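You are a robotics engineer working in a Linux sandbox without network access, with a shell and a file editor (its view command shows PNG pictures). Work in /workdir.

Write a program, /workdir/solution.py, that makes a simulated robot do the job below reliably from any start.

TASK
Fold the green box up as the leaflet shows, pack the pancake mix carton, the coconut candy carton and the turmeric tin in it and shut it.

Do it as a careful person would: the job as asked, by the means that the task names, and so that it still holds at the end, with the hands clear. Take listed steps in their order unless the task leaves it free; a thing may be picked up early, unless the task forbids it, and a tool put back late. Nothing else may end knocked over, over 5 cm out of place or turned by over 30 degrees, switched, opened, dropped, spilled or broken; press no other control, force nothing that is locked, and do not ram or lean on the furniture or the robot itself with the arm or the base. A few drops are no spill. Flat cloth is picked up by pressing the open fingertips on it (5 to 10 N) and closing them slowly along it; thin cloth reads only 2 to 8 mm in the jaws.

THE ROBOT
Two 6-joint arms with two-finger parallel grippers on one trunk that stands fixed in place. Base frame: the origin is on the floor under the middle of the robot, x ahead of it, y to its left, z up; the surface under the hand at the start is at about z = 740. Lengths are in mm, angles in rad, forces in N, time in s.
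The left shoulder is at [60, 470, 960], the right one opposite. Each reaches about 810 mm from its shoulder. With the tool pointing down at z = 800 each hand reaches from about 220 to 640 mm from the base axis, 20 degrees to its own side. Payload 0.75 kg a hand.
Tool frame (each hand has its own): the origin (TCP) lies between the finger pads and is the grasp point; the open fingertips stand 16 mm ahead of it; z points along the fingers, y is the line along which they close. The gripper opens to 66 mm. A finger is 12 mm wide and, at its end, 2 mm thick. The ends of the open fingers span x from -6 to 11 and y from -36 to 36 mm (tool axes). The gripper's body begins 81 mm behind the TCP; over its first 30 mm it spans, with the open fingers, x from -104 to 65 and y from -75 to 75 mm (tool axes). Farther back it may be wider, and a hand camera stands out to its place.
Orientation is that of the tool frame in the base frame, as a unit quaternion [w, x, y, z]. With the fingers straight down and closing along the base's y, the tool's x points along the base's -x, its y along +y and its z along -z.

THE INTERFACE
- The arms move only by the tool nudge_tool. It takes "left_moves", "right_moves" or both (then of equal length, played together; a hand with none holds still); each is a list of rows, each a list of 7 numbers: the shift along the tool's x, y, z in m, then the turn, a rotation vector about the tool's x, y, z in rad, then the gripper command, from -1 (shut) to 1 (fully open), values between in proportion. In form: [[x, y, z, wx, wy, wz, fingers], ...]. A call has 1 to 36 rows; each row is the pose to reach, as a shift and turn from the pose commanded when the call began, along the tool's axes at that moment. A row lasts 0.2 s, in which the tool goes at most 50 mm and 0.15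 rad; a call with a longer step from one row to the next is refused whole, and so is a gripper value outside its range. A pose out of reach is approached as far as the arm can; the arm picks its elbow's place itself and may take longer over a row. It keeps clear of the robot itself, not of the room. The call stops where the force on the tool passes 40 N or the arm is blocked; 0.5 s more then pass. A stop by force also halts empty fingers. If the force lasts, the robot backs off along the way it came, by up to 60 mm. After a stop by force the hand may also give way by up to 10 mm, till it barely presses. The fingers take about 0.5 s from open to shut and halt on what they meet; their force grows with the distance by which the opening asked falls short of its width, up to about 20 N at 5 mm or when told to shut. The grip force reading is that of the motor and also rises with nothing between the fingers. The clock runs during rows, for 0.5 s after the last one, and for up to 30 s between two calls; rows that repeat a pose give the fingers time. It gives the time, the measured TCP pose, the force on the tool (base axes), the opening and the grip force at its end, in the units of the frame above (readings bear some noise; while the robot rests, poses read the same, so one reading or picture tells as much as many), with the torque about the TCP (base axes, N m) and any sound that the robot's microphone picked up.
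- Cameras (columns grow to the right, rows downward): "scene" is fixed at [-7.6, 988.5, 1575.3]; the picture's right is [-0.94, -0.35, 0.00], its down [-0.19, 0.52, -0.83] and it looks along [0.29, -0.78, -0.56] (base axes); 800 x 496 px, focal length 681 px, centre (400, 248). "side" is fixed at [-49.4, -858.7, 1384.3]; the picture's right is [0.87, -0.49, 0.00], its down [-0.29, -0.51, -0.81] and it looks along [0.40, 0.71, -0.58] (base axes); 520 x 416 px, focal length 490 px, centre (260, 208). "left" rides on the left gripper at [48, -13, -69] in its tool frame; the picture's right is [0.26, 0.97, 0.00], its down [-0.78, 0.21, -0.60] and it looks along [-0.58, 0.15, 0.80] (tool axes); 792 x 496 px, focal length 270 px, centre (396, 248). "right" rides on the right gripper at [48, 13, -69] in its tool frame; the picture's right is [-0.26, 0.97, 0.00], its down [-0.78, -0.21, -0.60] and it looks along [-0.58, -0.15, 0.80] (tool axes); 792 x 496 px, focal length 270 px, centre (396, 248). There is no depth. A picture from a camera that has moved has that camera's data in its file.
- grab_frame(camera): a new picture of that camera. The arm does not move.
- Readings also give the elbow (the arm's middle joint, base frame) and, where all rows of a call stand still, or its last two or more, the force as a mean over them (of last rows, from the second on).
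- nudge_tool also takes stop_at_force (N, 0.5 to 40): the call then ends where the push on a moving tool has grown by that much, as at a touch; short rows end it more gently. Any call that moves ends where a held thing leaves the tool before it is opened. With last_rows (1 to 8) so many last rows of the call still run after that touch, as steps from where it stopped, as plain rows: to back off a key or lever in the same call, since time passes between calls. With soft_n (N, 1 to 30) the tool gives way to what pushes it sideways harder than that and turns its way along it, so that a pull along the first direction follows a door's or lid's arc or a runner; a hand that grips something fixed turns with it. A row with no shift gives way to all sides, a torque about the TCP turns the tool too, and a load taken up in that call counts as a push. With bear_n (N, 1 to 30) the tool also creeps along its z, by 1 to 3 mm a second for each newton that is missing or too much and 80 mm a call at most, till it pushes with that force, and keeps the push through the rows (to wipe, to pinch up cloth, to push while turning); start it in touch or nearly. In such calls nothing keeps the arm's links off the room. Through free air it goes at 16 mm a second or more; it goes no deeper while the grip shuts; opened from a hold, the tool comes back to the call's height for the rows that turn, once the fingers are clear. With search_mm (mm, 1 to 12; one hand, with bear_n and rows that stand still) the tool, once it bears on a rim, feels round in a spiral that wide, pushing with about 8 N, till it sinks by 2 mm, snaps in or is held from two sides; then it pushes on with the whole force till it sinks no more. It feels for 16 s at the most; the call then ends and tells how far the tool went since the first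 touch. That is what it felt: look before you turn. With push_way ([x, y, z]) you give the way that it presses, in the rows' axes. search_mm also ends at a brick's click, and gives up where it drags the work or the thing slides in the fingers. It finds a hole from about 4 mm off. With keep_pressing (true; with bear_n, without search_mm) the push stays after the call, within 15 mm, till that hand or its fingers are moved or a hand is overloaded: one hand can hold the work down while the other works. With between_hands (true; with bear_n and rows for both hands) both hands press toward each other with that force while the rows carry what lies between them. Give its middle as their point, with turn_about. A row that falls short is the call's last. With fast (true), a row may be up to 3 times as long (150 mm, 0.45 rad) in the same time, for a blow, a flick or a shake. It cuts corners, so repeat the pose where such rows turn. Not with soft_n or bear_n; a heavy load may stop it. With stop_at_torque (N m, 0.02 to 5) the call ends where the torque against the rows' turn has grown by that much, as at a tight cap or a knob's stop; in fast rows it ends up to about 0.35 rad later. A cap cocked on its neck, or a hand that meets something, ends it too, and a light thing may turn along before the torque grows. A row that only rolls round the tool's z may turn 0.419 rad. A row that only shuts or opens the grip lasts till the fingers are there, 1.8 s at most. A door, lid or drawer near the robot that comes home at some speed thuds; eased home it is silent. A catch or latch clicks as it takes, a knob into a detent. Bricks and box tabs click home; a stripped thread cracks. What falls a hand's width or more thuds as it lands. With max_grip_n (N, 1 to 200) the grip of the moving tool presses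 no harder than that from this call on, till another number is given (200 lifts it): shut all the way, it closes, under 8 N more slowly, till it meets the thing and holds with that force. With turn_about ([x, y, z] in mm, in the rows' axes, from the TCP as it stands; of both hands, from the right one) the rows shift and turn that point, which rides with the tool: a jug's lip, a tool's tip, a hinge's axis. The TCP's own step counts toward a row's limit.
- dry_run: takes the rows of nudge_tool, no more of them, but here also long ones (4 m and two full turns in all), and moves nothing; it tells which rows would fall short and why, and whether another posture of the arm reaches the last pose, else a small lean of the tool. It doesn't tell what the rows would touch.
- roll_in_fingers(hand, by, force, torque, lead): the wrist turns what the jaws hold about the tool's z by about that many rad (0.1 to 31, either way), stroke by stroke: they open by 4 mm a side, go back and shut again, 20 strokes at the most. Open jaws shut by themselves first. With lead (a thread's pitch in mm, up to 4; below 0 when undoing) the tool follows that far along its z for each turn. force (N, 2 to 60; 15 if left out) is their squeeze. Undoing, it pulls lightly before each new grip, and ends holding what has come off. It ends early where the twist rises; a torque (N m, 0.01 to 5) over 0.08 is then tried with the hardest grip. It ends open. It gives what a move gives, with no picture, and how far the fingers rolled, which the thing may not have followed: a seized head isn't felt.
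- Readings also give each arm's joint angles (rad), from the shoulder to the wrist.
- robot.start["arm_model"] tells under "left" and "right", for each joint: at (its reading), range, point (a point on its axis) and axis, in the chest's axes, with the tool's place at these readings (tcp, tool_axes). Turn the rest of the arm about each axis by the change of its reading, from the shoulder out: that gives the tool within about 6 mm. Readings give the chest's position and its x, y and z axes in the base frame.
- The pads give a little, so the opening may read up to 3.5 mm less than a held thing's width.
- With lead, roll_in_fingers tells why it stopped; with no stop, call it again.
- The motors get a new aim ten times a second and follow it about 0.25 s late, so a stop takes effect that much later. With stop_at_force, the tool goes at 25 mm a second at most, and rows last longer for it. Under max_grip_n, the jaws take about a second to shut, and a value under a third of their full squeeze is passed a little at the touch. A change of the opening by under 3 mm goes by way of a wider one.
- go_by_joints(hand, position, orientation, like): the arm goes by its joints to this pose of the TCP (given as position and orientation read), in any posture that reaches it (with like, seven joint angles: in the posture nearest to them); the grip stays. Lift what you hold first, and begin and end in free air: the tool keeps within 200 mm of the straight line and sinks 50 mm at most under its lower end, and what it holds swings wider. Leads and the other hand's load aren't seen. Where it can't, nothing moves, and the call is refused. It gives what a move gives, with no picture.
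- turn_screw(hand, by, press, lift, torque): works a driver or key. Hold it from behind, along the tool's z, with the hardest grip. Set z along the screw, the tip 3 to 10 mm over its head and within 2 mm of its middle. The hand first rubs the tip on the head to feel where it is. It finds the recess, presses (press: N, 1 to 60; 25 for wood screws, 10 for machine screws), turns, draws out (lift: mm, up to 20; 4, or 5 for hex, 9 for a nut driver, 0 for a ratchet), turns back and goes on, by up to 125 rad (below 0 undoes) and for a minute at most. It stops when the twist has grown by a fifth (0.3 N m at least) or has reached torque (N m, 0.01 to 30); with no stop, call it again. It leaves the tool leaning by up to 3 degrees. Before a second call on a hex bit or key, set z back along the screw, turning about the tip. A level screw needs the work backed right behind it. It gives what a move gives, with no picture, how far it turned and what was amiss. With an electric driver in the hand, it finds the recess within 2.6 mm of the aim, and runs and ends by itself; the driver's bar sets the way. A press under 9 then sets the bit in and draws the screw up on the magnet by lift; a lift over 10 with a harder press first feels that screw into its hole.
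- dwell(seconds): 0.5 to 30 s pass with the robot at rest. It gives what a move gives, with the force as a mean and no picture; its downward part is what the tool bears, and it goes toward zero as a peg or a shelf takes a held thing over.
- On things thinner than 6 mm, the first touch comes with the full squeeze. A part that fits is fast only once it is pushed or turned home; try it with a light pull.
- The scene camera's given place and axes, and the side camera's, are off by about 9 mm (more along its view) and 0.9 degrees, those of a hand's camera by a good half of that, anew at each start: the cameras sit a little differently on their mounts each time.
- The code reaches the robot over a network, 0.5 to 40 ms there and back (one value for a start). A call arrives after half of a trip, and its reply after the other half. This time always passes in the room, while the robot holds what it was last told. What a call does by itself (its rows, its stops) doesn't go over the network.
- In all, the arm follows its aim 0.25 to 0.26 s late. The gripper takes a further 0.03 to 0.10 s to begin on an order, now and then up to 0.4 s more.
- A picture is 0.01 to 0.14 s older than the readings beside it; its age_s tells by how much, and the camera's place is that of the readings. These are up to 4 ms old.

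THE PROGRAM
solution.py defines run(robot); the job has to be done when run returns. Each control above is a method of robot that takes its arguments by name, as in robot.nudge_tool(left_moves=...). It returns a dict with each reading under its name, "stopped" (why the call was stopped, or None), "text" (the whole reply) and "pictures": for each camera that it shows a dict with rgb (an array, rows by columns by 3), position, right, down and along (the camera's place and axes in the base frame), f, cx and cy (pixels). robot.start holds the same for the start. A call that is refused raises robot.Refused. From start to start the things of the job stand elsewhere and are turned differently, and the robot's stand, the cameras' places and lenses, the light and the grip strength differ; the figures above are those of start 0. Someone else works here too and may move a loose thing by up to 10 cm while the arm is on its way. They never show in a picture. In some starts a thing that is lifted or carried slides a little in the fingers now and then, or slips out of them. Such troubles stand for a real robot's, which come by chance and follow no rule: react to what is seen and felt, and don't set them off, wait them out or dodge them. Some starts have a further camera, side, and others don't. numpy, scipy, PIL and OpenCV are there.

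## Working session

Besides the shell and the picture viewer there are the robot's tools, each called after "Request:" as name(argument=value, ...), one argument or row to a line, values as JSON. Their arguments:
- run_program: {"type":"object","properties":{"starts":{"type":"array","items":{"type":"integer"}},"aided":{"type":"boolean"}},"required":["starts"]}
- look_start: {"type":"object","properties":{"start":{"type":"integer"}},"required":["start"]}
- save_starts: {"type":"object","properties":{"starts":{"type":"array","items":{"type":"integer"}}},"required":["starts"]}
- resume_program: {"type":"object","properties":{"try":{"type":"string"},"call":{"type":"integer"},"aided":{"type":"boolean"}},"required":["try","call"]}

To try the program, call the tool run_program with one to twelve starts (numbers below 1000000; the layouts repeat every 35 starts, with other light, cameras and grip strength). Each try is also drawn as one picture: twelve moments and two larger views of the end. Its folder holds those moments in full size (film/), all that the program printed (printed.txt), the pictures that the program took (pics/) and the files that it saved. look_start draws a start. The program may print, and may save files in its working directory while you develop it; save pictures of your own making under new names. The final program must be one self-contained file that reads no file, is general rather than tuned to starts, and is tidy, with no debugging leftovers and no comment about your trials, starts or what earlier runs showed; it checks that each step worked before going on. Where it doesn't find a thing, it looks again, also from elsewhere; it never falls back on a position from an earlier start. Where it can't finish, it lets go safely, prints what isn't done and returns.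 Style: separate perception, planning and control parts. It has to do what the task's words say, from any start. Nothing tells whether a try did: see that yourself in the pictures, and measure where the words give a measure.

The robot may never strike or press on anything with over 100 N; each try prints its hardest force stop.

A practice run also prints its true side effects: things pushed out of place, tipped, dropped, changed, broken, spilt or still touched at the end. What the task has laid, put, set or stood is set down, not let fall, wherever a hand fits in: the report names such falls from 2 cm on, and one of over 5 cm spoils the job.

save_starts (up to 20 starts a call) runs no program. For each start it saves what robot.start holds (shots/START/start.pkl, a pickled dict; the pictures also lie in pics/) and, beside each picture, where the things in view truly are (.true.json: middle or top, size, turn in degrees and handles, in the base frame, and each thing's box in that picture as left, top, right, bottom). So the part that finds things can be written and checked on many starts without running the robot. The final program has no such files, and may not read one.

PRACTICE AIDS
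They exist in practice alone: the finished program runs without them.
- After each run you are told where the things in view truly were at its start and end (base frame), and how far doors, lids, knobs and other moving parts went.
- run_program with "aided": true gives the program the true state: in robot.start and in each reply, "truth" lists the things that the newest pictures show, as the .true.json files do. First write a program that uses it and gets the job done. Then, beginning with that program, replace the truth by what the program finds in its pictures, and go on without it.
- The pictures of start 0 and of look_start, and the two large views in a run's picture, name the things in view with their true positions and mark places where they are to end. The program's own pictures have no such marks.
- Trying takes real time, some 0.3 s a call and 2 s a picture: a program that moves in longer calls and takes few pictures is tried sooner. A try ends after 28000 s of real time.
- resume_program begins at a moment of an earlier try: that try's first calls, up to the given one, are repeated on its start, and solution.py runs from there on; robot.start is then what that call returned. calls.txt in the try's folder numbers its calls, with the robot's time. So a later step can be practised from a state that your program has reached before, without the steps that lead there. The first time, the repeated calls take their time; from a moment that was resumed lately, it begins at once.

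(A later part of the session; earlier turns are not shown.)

```bash
cd /workdir; ls runs | tail -5; head -80 runs/031_start12/printed.txt
```

```text
027_start12
028_start12
029_start12
030_start12
031_start12
  plan the far side 6.4
== far side left 25 -40 -1 pin [-105.  -30.    1.] [ 0.29  0.41 -0.87]
press {'right': (array([-0.7, -1.7, 19.6]), np.float64(17.2))}
edge w39 tip [53.1  1.8] r,u 53.1 1.8 F [4. 5.] ang 0.0 [-1.  0.]
-4.0 1.0 -2.7 | -3.3 2.0 -2.7 | 
risen tip [53.3  3.8] r,u 53.4 1.4 F [12. -3.] ang 2.5 [-3.  3.]
edge w40 tip [56.6  1.6] r,u 56.6 1.6 F [3. 9.] ang 0.0 [-3.  4.]
lifted w0 tip [14.6 38.7] r,u 14.6 38.7 F [ 4. -2.] ang 0.0 [-6.  6.]
edge w49 tip [53.7  1.6] r,u 53.7 1.6 F [6. 6.] ang 0.0 [-1.  0.]
-4.0 1.0 -3.5 | -3.3 1.6 -3.4 | -2.6 1.9 -3.6 | 
risen tip [53.2  3.5] r,u 53.3 1.5 F [ 8. -4.] ang 2.1 [-1.  0.]
edge w42 tip [52.7  1.5] r,u 52.7 0.4 F [ 7. 10.] ang 1.2 [-1.  1.]
lifted w24 tip [34.6 40.7] r,u 53.4 -0.8 F [ 8. -2.] ang 50.5 [-5.  7.]
raised tip [32.8 21.1] r,u 37.6 -10.6 F [ 9. -2.] ang 48.5 [0. 0.]
over tip [-24.3  30. ] r,u 38.4 -3.5 F [8. 1.] ang 134.3 [0. 0.]
over tip [-22.6  26.8] r,u 34.9 -3.3 F [2. 7.] ang 135.5 [0. 0.]
over tip [-22.7  30.3] r,u 37.8 -3.4 F [ 4. -0.] ang 131.9 [0. 0.]
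over tip [-21.9  31.3] r,u 38.1 -3.3 F [ 3. -1.] ang 130.0 [0. 0.]
held tip [-18.5  38.8] r,u 42.8 -3.1 F [ 3. -2.] ang 119.7 [0. 0.]
done tip [22. 80.] r,u 82.9 2.2 F [-0. -2.] ang 73.1 [0. 0.]
raised tip [ 7.2 24.2] r,u 25.1 -2.5 F [ 5. -2.] ang 79.3 [0. 0.]
over tip [-26.2  24.4] r,u 35.6 -3.6 F [ 7. 17.] ang 142.9 [0. 0.]
over tip [-27.   22.8] r,u 35.1 -3.8 F [ 8. 19.] ang 146.0 [0. 0.]
over tip [-28.   21.2] r,u 34.9 -3.7 F [10. 22.] ang 148.9 [0. 0.]
over tip [-29.1  19.1] r,u 34.6 -4.0 F [11. 19.] ang 153.3 [0. 0.]
held tip [-32.1  14.8] r,u 35.2 -3.6 F [14. 24.] ang 161.1 [0. 0.]
done tip [22.6 80. ] r,u 78.0 -28.9 F [ 1. -3.] ang 94.6 [0. 0.]
STATE [427.  54.] -173 {'far side': 95, 'far front ear': -42, 'far back ear': -43}
  plan the near side 4.2
== near side right 0 -20 -1 pin [-125.  -30.    1.] [-0.03 -0.5  -0.87]
press {'left': (array([ 3.3, -2.1, 18.9]), np.float64(17.9))}
edge w47 tip [49.8  2. ] r,u 49.8 2.0 F [ 5. 12.] ang -0.0 [-0. -1.]
-4.0 -0.1 -2.1 | -3.3 0.1 -2.3 | -2.6 0.1 -3.2 | -1.9 0.2 -3.0 | -1.2 0.4 -2.7 | -0.5 1.0 -2.3 | 0.2 1.1 -4.4 | 0.9 1.1 -2.5 | 1.6 1.3 -4.0 | 2.3 1.7 -4.1 | 3.0 1.9 -3.2 | 
risen tip [49.5  3.9] r,u 49.6 1.6 F [ 3. -3.] ang 2.6 [-0. -1.]
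edge w48 tip [49.6  1.6] r,u 49.6 0.7 F [ 5. 11.] ang 1.0 [-0. -1.]
lifted w0 tip [11.9 36.4] r,u 11.9 36.4 F [ 0. -2.] ang 0.0 [-1. -1.]
edge w44 tip [50.1  1.6] r,u 50.1 1.6 F [ 6. 11.] ang -0.0 [0. 0.]
-4.0 0.2 -2.1 | -3.3 0.2 -1.3 | -2.6 0.5 -2.1 | -1.9 0.6 -3.0 | -1.2 0.6 -2.9 | -0.5 0.8 -2.7 | 0.2 1.2 -2.6 | 0.9 1.4 -3.0 | 1.6 1.5 -3.2 | 2.3 2.1 -3.4 | 
risen tip [49.2  3.7] r,u 49.3 1.6 F [ 4. -3.] ang 2.5 [-0. -1.]
edge w41 tip [49.3  1.6] r,u 49.3 0.8 F [ 7. 15.] ang 0.9 [-0. -1.]
lifted w26 tip [44.4 24.6] r,u 50.7 2.0 F [10. -4.] ang 26.8 [-2.  1.]
raised tip [42.  24.5] r,u 48.6 -1.5 F [11. -1.] ang 32.1 [0. 0.]
stopped: stopped in row 3 (left hand): the force on the tool passed its limit at 40 N (the readings are from after the stop); the commanded pose is now the measured one []
Traceback (most recent call last):
  File "solution.py", line 1172, in run
    J.fold_over('near side',[(158,10)]); state(J)
    ~~~~~~~~~~~^^^^^^^^^^^^^^^^^^^^^^^^
  File "solution.py", line 1053, in fold_over
    self.push_over(worker, stance.on(self.box), tilt, final, hold)
    ~~~~~~~~~~~~~~^^^^^^^^^^^^^^^^^^^^^^^^^^^^^^^^^^^^^^^^^^^^^^^^
  File "solution.py", line 1021, in push_over
    hands.move({worker: ways}, step=6, free=False)
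    ~~~~~~~~~~^^^^^^^^^^^^^^^^^^^^^^^^^^^^^^^^^^^^
  File "solution.py", line 793, in move
    return self.play(rows, free, **options)
           ~~~~~~~~~^^^^^^^^^^^^^^^^^^^^^^^
  File "solution.py", line 833, in play
    reply = self.send(orders, **options)
  File "solution.py", line 1123, in _saving_send
    return _save(self,_send(self,*a,**k))
                      ~~~~~^^^^^^^^^^^^^
  File "solution.py", line 866, in send
    raise Failed("stopped")
<run_path>.Failed: stopped
```

```bash
cd /workdir; cat src/a_model.py src/c_planning.py
```

```text
"""Fold a mailer box with two arms, pack three goods in it and shut it."""
from itertools import product

import cv2
import numpy as np
from scipy.ndimage import map_coordinates
from scipy.optimize import least_squares
from scipy.spatial.distance import cdist
from scipy.spatial.transform import Rotation

# =====================================================================================
# MODELS: rigid motions, the arms and the card. Lengths in mm, angles in rad.
# =====================================================================================

HANDS = ("left", "right")
TABLE_Z = 740.0
X, Y, Z = np.eye(3)
rad = np.radians


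class Failed(Exception):
    """A step did not work and could not be put right."""


def unit(v):
    v = np.asarray(v, float)
    return v / np.linalg.norm(v)


def turn(vector):
    """Rotation matrix of a rotation vector."""
    return cv2.Rodrigues(np.asarray(vector, float))[0]


def turn_vector(matrix):
    return Rotation.from_matrix(matrix).as_rotvec()


def pose(position=(0, 0, 0), rotation=None):
    T = np.eye(4)
    T[:3, 3] = position
    if rotation is not None:
        T[:3, :3] = rotation
    return T


def inverse(T):
    return pose(-T[:3, :3].T @ T[:3, 3], T[:3, :3].T)


def apply(T, points):
    return np.asarray(points, float) @ T[:3, :3].T + T[:3, 3]


def about(point, vector):
    """The motion that turns by a rotation vector about a point."""
    R = turn(vector)
    return pose(np.asarray(point, float) - R @ point, R)


def on_table(x, y, yaw):
    return pose((x, y, TABLE_Z), turn(Z * yaw))


def yaw_of(T):
    return np.arctan2(T[1, 0], T[0, 0])


def wrap(angle):
    return (angle + np.pi) % (2 * np.pi) - np.pi


def blend(A, B, share):
    """The pose that lies this share of the way from A to B."""
    R = A[:3, :3] @ turn(share * turn_vector(A[:3, :3].T @ B[:3, :3]))
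    return pose(A[:3, 3] + share * (B[:3, 3] - A[:3, 3]), R)


def apart(A, B):
    """Distance and angle between two poses."""
    cosine = (np.trace(A[:3, :3].T @ B[:3, :3]) - 1) / 2
    return np.linalg.norm(A[:3, 3] - B[:3, 3]), np.arccos(np.clip(cosine, -1, 1))


def other(hand):
    return "right" if hand == "left" else "left"


class Arm:
    """Kinematics of one arm. Its six joints leave out the reading that never changes."""

    JOINTS = [0, 1, 3, 4, 5, 6]
    ELBOW, FOREARM, HAND = np.array([59.55, 0.0, 300.0]), 300.0, 199.8

    def __init__(self, hand, start):
        model = start["arm_model"][hand]
        self.side = 1.0 if hand == "left" else -1.0
        self.shoulder = np.array(model["point"][1]) + np.round(start["chest position"])
        self.limits = np.array(model["range"])[self.JOINTS]

    def links(self, q):
        """Elbow, wrist, the joints' axes and the tool's pose."""
        R, axes, turned = np.eye(3), [], []
        for angle, axis in zip(q, (-self.side * Z, Y, Y, -self.side * Z, Y, -self.side * Z)):
            axes.append(R @ axis)
            R = R @ turn(axis * angle)
            turned.append(R)
        elbow = self.shoulder + turned[1] @ self.ELBOW
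        wrist = elbow + self.FOREARM * turned[2][:, 2]
        return elbow, wrist, np.array(axes), pose(wrist + self.HAND * R[:, 2], R)

    def tool(self, q):
        return self.links(q)[3]

    def joints(self, T, near=None):
        """Joint angles for a tool pose with the elbow up, or None where there are none."""
        d = T[:3, 3] - self.HAND * T[:3, 2] - self.shoulder
        upper, span = np.linalg.norm(self.ELBOW), np.linalg.norm(d)
        if not 120.0 < span < upper + self.FOREARM - 0.5:
            return None
        offset = np.arctan2(self.ELBOW[0], self.ELBOW[2])
        bend = np.arccos((span**2 - upper**2 - self.FOREARM**2) / (2 * upper * self.FOREARM))
        rise = np.arctan2(self.FOREARM * np.sin(bend), upper + self.FOREARM * np.cos(bend))
        heading = np.arctan2(d[1], d[0])
        shoulder = np.arctan2(np.hypot(d[0], d[1]), d[2]) - rise - offset
        W = (turn(Z * heading) @ turn(Y * (shoulder + bend + offset))).T @ T[:3, :3]
        roll, pitch, spin = (np.arctan2(W[1, 2], W[0, 2]), np.arccos(np.clip(W[2, 2], -1, 1)),
                             np.arctan2(W[2, 1], -W[2, 0]))
        s = -self.side
        options = [np.array([s * heading, shoulder, bend + offset, s * wrap(roll + flip), sign * pitch,
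                             s * wrap(spin + flip)]) for flip, sign in ((0, 1), (np.pi, -1))]
        q = options[0] if near is None else min(options, key=lambda o: abs(o[3] - near[3]))
        return q if np.all((q > self.limits[:, 0] + 0.01) & (q < self.limits[:, 1] - 0.01)) else None

    def levers(self, q, point):
        """How fast a point that rides on the tool moves with each joint, one row a joint."""
        elbow, wrist, axes, _ = self.links(q)
        return np.cross(axes, point - np.array([self.shoulder, self.shoulder, elbow, wrist, wrist, wrist]))

    def weight_torques(self, q):
        """Roughly what the arm's own weight asks of each joint, in N m."""
        elbow, wrist, axes, T = self.links(q)
        masses = ((1, 0.3 * self.shoulder + 0.7 * elbow, 0.79), (3, 0.38 * elbow + 0.62 * wrist, 0.73),
                  (5, apply(T, (-10.0, 0.0, -117.0)), 0.72))
        pivots = (self.shoulder, self.shoulder, elbow, wrist, wrist, wrist)
        torques = np.zeros(6)
        for link, centre, mass in masses:
            for j in range(1, link + 1):
                arm = centre - pivots[j]
                torques[j] += 0.00981 * mass * (axes[j][1] * arm[0] - axes[j][0] * arm[1])
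        return torques


class Calibration:
    """How a hand and its camera truly lie, given the arm's joint readings.

    The values are six joint offsets, six sags per N m of weight, and the camera's shift and turn
    on its mount.
    """

    SPREAD = np.r_[[0.03] * 6, 1e-5, 0.002, 0.004, 0.015, 0.015, 1e-5, [4.0] * 3, [0.008] * 3]

    def __init__(self, arm):
        self.arm = arm
        self.values = np.zeros(18)
        right, along = unit((0.2567 * arm.side, 0.9665, 0.0)), unit((-0.5774, 0.1533 * arm.side, 0.8019))
        down = unit(np.cross(along, right))
        self.mount = pose((47.8, -12.6 * arm.side, -69.4), np.array([np.cross(down, along), down, along]).T)

    def error(self, q):
        return self.values[:6] + self.values[6:12] * self.arm.weight_torques(q)

    def tool(self, q):
        return self.arm.tool(q + self.error(q))

    def camera_in_tool(self):
        return pose(self.mount[:3, 3] + self.values[12:15], turn(self.values[15:]) @ self.mount[:3, :3])

    def joints(self, T, near=None):
        """The readings at which the tool truly has this pose."""
        q = self.arm.joints(T, near)
        return None if q is None else q - self.error(q)


# The blank lies flat in the box's frame: origin under the middle of its floor, y toward the lid.
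CARD = 2.9
HALF_WIDTH, HALF_DEPTH, WALL = 91.5, 96.6, 53.0
EAR_HINGE, WING_HINGE = 93.3, 87.0
TOP_HINGE, INNER_HINGE, LID_HINGE, FLAP_HINGE = -149.5, -156.3, 149.6, 332.5


class Panel:
    """One stiff piece of the blank, with the crease that joins it to its parent."""

    def __init__(self, parent, pivot, outward, outline):
        self.parent = parent
        self.pivot = np.array([*pivot, CARD / 2])
        self.outward = np.array([*outward, 0.0])
        self.axis = np.cross(self.outward, Z)
        corners = np.array(outline, float)
        following = np.roll(corners, -1, axis=0)
        if np.sum(corners[:, 0] * following[:, 1] - corners[:, 1] * following[:, 0]) < 0:
            corners = corners[::-1]
        self.corners = np.c_[corners, np.zeros(len(corners))]
        points, normals = [], []
        for a, b in zip(self.corners, np.roll(self.corners, -1, axis=0)):
            for step in np.arange(3.0, np.linalg.norm(b - a) - 2.9, 5.0):
                points.append(a + step * unit(b - a))
                normals.append(np.cross(unit(b - a), Z))
        self.edge_points, self.edge_normals = np.array(points), np.array(normals)


def make_panels():
    def both(half):
        return half + [(-x, y) for x, y in reversed(half)]

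    panels = {
        "floor": Panel(None, (0, 0), (0, 1), both([(HALF_WIDTH, -HALF_DEPTH), (HALF_WIDTH, HALF_DEPTH)])),
        "front": Panel("floor", (0, -HALF_DEPTH), (0, -1), both([(91.5, -HALF_DEPTH), (91.5, TOP_HINGE)])),
        "top": Panel("front", (0, TOP_HINGE), (0, -1), both([(89.3, TOP_HINGE), (89.3, INNER_HINGE)])),
        "inner": Panel("top", (0, INNER_HINGE), (0, -1), both(
            [(89.2, INNER_HINGE), (86.4, -207.3), (68, -207.3), (66, -210.3), (35, -210.3), (33, -207.3)])),
        "back": Panel("floor", (0, HALF_DEPTH), (0, 1), both([(89.5, HALF_DEPTH), (89.5, LID_HINGE)])),
        "lid": Panel("back", (0, LID_HINGE), (0, 1), both([(WING_HINGE, LID_HINGE), (WING_HINGE, FLAP_HINGE)])),
        "flap": Panel("lid", (0, FLAP_HINGE), (0, 1), both([(82.2, FLAP_HINGE), (70, 377)])),
    }
    for s, name in ((1, "near"), (-1, "far")):
        def mirrored(outline, sy=1):
            return [(s * x, sy * y) for x, y in outline]

        ear = [(94.0, EAR_HINGE), (143, EAR_HINGE), (143, 133.3), (133.6, 152.4), (94.0, 152.4)]
        panels[name + " side"] = Panel("floor", (s * HALF_WIDTH, 0), (s, 0), mirrored(
            [(HALF_WIDTH, -EAR_HINGE), (144.9, -EAR_HINGE), (144.9, EAR_HINGE), (HALF_WIDTH, EAR_HINGE)]))
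        panels[name + " front ear"] = Panel(name + " side", (s * 118.7, -EAR_HINGE), (0, -1), mirrored(ear, -1))
        panels[name + " back ear"] = Panel(name + " side", (s * 118.7, EAR_HINGE), (0, 1), mirrored(ear))
        panels[name + " wing"] = Panel("lid", (s * WING_HINGE, 241.0), (s, 0), mirrored(
            [(WING_HINGE, 153.3), (101, 162), (113.5, 175.7), (121.8, 188.5), (129, 202.5), (129, 308.7),
             (WING_HINGE, 325.8)]))
    return panels


PANELS = make_panels()


class Box:
    """Where the box lies and how far each crease is folded, from 0 when flat."""

    def __init__(self, place, angles=None):
        self.place = place
        self.angles = dict.fromkeys(PANELS, 0.0) | (angles or {})

    def folded(self, angles):
        return Box(self.place, self.angles | angles)

    def frames(self):
        """For each panel, the motion from the flat blank's frame to the room."""
        frames = {}
        for name, panel in PANELS.items():
            before = frames[panel.parent] if panel.parent else self.place
            frames[name] = before @ about(panel.pivot, panel.axis * self.angles[name])
        return frames

    @staticmethod
    def hangs_on(name, crease):
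        while name and name != crease:
            name = PANELS[name].parent
        return name is not None


# =====================================================================================
# PLANNING
# =====================================================================================

OPEN = 66.0
PLATFORM_X, PLATFORM_Z = 180.0, 820.0
ROW_TURNS = np.array([0.07, 0.07, 0.08, 0.12, 0.12, 0.13])


class Way:
    """A way point: the tool's true pose, the opening, and the force that a point of the tool exerts."""

    def __init__(self, T, grip=None, push=(0, 0, 0), at=(5, 0, 16)):
        self.T, self.grip, self.push, self.at = T, grip, np.array(push, float), np.array(at, float)

    def shifted(self, shift, push=(0, 0, 0)):
        return Way(pose(shift) @ self.T, self.grip, push, self.at)


class Stance:
    """A hand that works in the plane across a crease, with its fingers closing in that plane.

    Places are given outward from the crease and upward. A tilt turns the hand in the sense of the
    fold; the lean along the crease and the side that the camera is on stay fixed.
    """

    INNER, MIDDLE, OUTER = -1, 0, 1

    def __init__(self, box, name, along, lean, flip):
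        panel = PANELS[name]
        axes = np.array([panel.outward, -panel.axis, Z]).T
        self.frame = box.frames()[panel.parent] @ pose(panel.pivot - along * panel.axis, axes)
        self.name, self.along, self.lean, self.flip = name, along, lean, flip
        self.rotation = turn(X * rad(lean)) @ np.array([flip * Y, flip * X, -Z]).T
        self.corner = 5.75 - 4.75 * np.sign(np.round(self.rotation[2, 0], 2))

    def on(self, box):
        """The same stance where the box now lies."""
        return Stance(box, self.name, self.along, self.lean, self.flip)

    def tip(self, finger, width):
        return np.array([self.corner, self.flip * finger * width / 2, 16.0])

    def way(self, finger, out, up, tilt, width=OPEN, push=(0, 0)):
        R, tip = turn(-Y * rad(tilt)) @ self.rotation, self.tip(finger, width)
        return Way(self.frame @ pose((out, 0, up) - R @ tip, R), width, self.frame[:3, [0, 2]] @ push, tip)

    def place(self, T, finger, width=OPEN):
        """Where a fingertip is, outward and upward, for a tool pose."""
        return apply(inverse(self.frame) @ T, self.tip(finger, width))[[0, 2]]

    def across(self, force):
        return force @ self.frame[:3, [0, 2]]


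def polar(radius, degrees, under=0.0):
    """A point of a panel folded by so many degrees, this far under its middle plane."""
    a = rad(degrees)
    return np.array([radius * np.cos(a) + under * np.sin(a), radius * np.sin(a) - under * np.cos(a)])


FINGER_BALLS = np.array([(5.5, 2, 11, 5), (5, 5, 0, 9), (4, 9, -15, 14), (-6, 13, -32, 15), (12, 13, -32, 15),
                         (-12, 14, -54, 17), (17, 14, -54, 17)], float)
BODY_BALLS = np.array([(0, y, -89, 24) for y in (-55, -27, 0, 27, 55)] + [
    (48, -13, -80, 20), (48, 13, -80, 20), (-80, 0, -105, 31), (-45, 0, -118, 27),
    (0, 0, -125, 42), (0, 0, -165, 40), (0, 0, -200, 44)], float)
TIP_BALLS = 6


def hand_balls(T, width):
    """Balls (x, y, z, radius) that cover a hand, from the fingertips back."""
    fingers = np.stack([(FINGER_BALLS + (0, width / 2, 0, 0)) * (1, s, 1, 1) for s in (1, -1)], axis=1)
    balls = np.vstack([fingers.reshape(-1, 4), BODY_BALLS])
    return np.c_[apply(T, balls[:, :3]), balls[:, 3]]


def arm_balls(arm, q, width):
    elbow, wrist, _, T = arm.links(q)
    forearm = wrist + np.linspace(0.15, 1, 6)[:, None] * (elbow - wrist)
    return np.vstack([hand_balls(T, width), np.c_[forearm, np.full(6, 42.0)]])


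def card_balls(box, names):
    """Small balls that cover some panels."""
    frames, points = box.frames(), [np.zeros((0, 3))]
    for name in names:
        rim = PANELS[name].edge_points[::2]
        points += [apply(frames[name], rim + share * (rim.mean(axis=0) - rim) + Z * CARD / 2) for share in (0, 0.5)]
    points = np.vstack(points)
    return np.c_[points, np.full(len(points), 2.0)]


def gap(a, b):
    """The least distance between two sets of balls."""
    if not len(a) or not len(b):
        return np.inf
    return (cdist(a[:, :3], b[:, :3]) - a[:, 3:] - b[:, 3]).min()


def room_gap(balls):
    """The least distance of a hand, beyond its fingers, from the table and the robot's platform."""
    body = balls[2 * len(FINGER_BALLS):]
    outside = np.hypot(np.maximum(balls[:, 0] - PLATFORM_X, 0), np.maximum(balls[:, 2] - PLATFORM_Z, 0))
    return min((body[:, 2] - body[:, 3]).min() - TABLE_Z, (outside - balls[:, 3]).min() - 15)


def sweep(arm, ways):
    """How awkward some way points are for an arm, and the balls that it sweeps; None if out of reach."""
    cost, q, balls = 0.0, None, []
    for way in ways:
        q = arm.joints(way.T, q)
        if q is None:
            return None
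        span = np.linalg.norm(arm.links(q)[1] - arm.shoulder)
        margin = np.minimum(q - arm.limits[:, 0], arm.limits[:, 1] - q).min()
        cost = max(cost, (max(span - 555, 0) / 18) ** 2 + max(0.4 - q[4], 0) * 12 + max(0.3 - margin, 0) * 12)
        balls.append(arm_balls(arm, q, OPEN if way.grip is None else way.grip))
    return cost, np.array(balls)


def tightness(distance, wanted):
    return (max(wanted - distance, 0) / 6) ** 2


def rank(arm, options, avoid=(), count=1):
    """The options (cost, way points, anything) that suit the arm best and keep clear, with cost and swept balls.

    avoid lists balls, the distance wanted from them and whether the fingertips may touch them.
    """
    best = []
    for cost, ways, option in sorted(options, key=lambda o: o[0]):
        limit = best[-1][0] if len(best) == count else 40.0
        if cost >= limit:
            break
        swept = sweep(arm, ways)
        if swept and cost + swept[0] < limit:
            cost, balls = cost + swept[0], swept[1]
            cost += tightness(min(room_gap(b) for b in balls), 12)
            for obstacle, wanted, touching in avoid:
                if cost < limit:
                    cost += tightness(gap(balls[:, TIP_BALLS * touching:].reshape(-1, 4), obstacle), wanted)
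            if cost < limit:
                best = sorted(best + [(cost, option, balls.reshape(-1, 4))], key=lambda o: o[0])[:count]
    return best


def best_of(plans, what):
    """Of plans (cost, ...), the cheapest, without its cost."""
    if not plans:
        raise Failed(f"no arm posture was found for {what}")
    plan = min(plans, key=lambda p: p[0])
    print("  plan", what, round(plan[0], 1))  # DEBUG
    return plan[1:]


def plan_route(arm, start, end, width, obstacles):
    """Joint angles that lead from start to end around some balls, and the least distance on the way."""
    def distance(q):
        balls = arm_balls(arm, q, width)
        return min(gap(balls, obstacles), room_gap(balls) + 10, (balls[:, 2] - balls[:, 3]).min() - TABLE_Z - 12)

    def aside(q, rise, back):
        T = arm.tool(q)
        return arm.joints(pose(rise * Z + back * unit((arm.shoulder - T[:3, 3]) * (1, 1, 0))) @ T, q)

    wanted = min(28.0, distance(start) - 1, distance(end) - 1)
    best = (-np.inf, None)
    for rise, back in sorted(product((0, 45, 90, 150, 220), (0, 50, 110, 190)), key=sum):
        corners = [start, aside(start, rise, back), aside(end, rise, back), end]
        corners = [q for q in corners if q is not None]
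        path = [a + (b - a) * share for a, b in zip(corners, corners[1:]) if np.abs(b - a).max() > 1e-4
                for share in np.linspace(0, 1, int(np.abs((b - a) / ROW_TURNS).max()) + 2)[1:]] or [end]
        least = min(map(distance, path))
        if least >= wanted:
            return path, np.inf
        best = max(best, (least, path), key=lambda b: b[0])
    return best[::-1]


def leaning(arm, point, tilt, heading=0.0, spin=0.0):
    """A tool orientation that leans toward the arm's shoulder, or by heading degrees beside it."""
    toward = turn(Z * rad(heading)) @ unit((arm.shoulder - point) * (1, 1, 0))
    upright = np.array([toward, np.cross(-Z, toward), -Z]).T
    return turn(np.cross(Z, toward) * rad(tilt)) @ upright @ turn(Z * rad(spin))


def fingertips(point, R, width=0.0):
    """The way point that sets the lowest corner of the fingertips on a point."""
    corners = np.array([(x, y, 16.0) for x in (1.0, 5.75, 10.5) for y in (-width / 2 - 1, 0, width / 2 + 1)])
    heights = corners @ R[2]
    tip = corners[heights < heights.min() + 0.3].mean(axis=0)
    return Way(pose(point - R @ tip, R), width, at=tip)


def pin_options(arm, spots, shift=(0, 0, 0)):
    """Ways in which the shut fingertips may press on one of the spots (cost, point), and drag it by a shift."""
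    options = []
    for (cost, point), tilt, heading, spin in product(spots, (10, 20, 30, 40, 48), (-50, -25, 0, 25, 50), (0, 90, -90)):
        way = fingertips(point, leaning(arm, point, tilt, heading, spin))
        ways = [way, way.shifted(shift)] if np.any(shift) else [way]
        options.append((cost + (tilt / 30) ** 2 + abs(heading) / 60 + abs(spin) / 200, ways, way))
    return options


LENGTH = {"near side": 53.4, "far side": 53.4, "near wing": 42.0, "far wing": 42.0, "flap": 44.5, "inner": 51.0}


def family(name):
    return [n for n in PANELS if Box.hangs_on(n, name)]


def standing_balls(box, without=()):
    """Balls on the panels that do not lie flat."""
    return card_balls(box, [n for n, T in box.frames().items() if T[2, 2] < 0.95 and n not in without])


def raising_ways(stance, length, angle, tilt):
    """From under a panel's free edge, which stands at some degrees, till the panel is past half way up."""
    under = max(polar(length, angle)[1], 0) * np.array([-np.sin(rad(tilt)), np.cos(rad(tilt))])
    if angle > 46:
        under *= 22 / under[1]
    ways = [stance.way(stance.OUTER, *(polar(length, a, CARD / 2) - under), tilt, push=(-7, 0))
            for a in np.arange(angle, 46, 8)]
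    corner = polar(length, max(angle, 50), CARD / 2)
    return ways + [stance.way(stance.OUTER, *(corner - under - (0, 3)), tilt, push=(-5, 0))]


def over_ways(stance, length, angles, tilt, push=True):
    """The fingertip pushes a panel over through some angles."""
    return [stance.way(stance.OUTER, *polar(0.71 * length, a, CARD / 2), tilt, 50.0, push * polar(4 + a / 25, a + 90))
            for a in angles]


def plan_fold(arms, box, name, obstacles):
    """Which hand folds a panel over, its stance and tilt, and how the other holds the panel's parent down."""
    length, standing = LENGTH[name], standing_balls(box, family(name))
    moving = np.vstack([card_balls(box.folded({name: rad(a)}), family(name)) for a in (45, 90, 130, 165)])
    plans = []
    for worker in HANDS:
        options = []
        for along, lean, flip in product((-50, -25, 0, 25, 50), range(-40, 41, 10), (1, -1)):
            stance, tilt = Stance(box, name, along, lean, flip), -6
            ways = [stance.way(stance.OUTER, length + 8, up, tilt) for up in (-CARD / 2, 60)]
            ways += over_ways(stance, length, (90, 160), tilt)
            options.append((abs(abs(lean) - 10) / 20 + abs(along) / 60, ways, stance))
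        for cost, stance, swept in rank(arms[worker], options, [(standing, 8, 0), (obstacles, 15, 0)], 5):
            spots = [((v / 50) ** 2 + (out + 100) ** 2 / 900, apply(stance.frame, (out, v, CARD / 2)))
                     for out in (-85, -105, -125) for v in range(-120, 121, 30) if abs(v + stance.along) < 80]
            avoid = [(swept, 25, 0), (moving, 10, 0), (standing, 10, 0), (obstacles, 15, 0)]
            for more, pin, _ in rank(arms[other(worker)], pin_options(arms[other(worker)], spots), avoid):
                plans.append((cost + more, worker, stance, pin))
    return best_of(plans, "the " + name)
```

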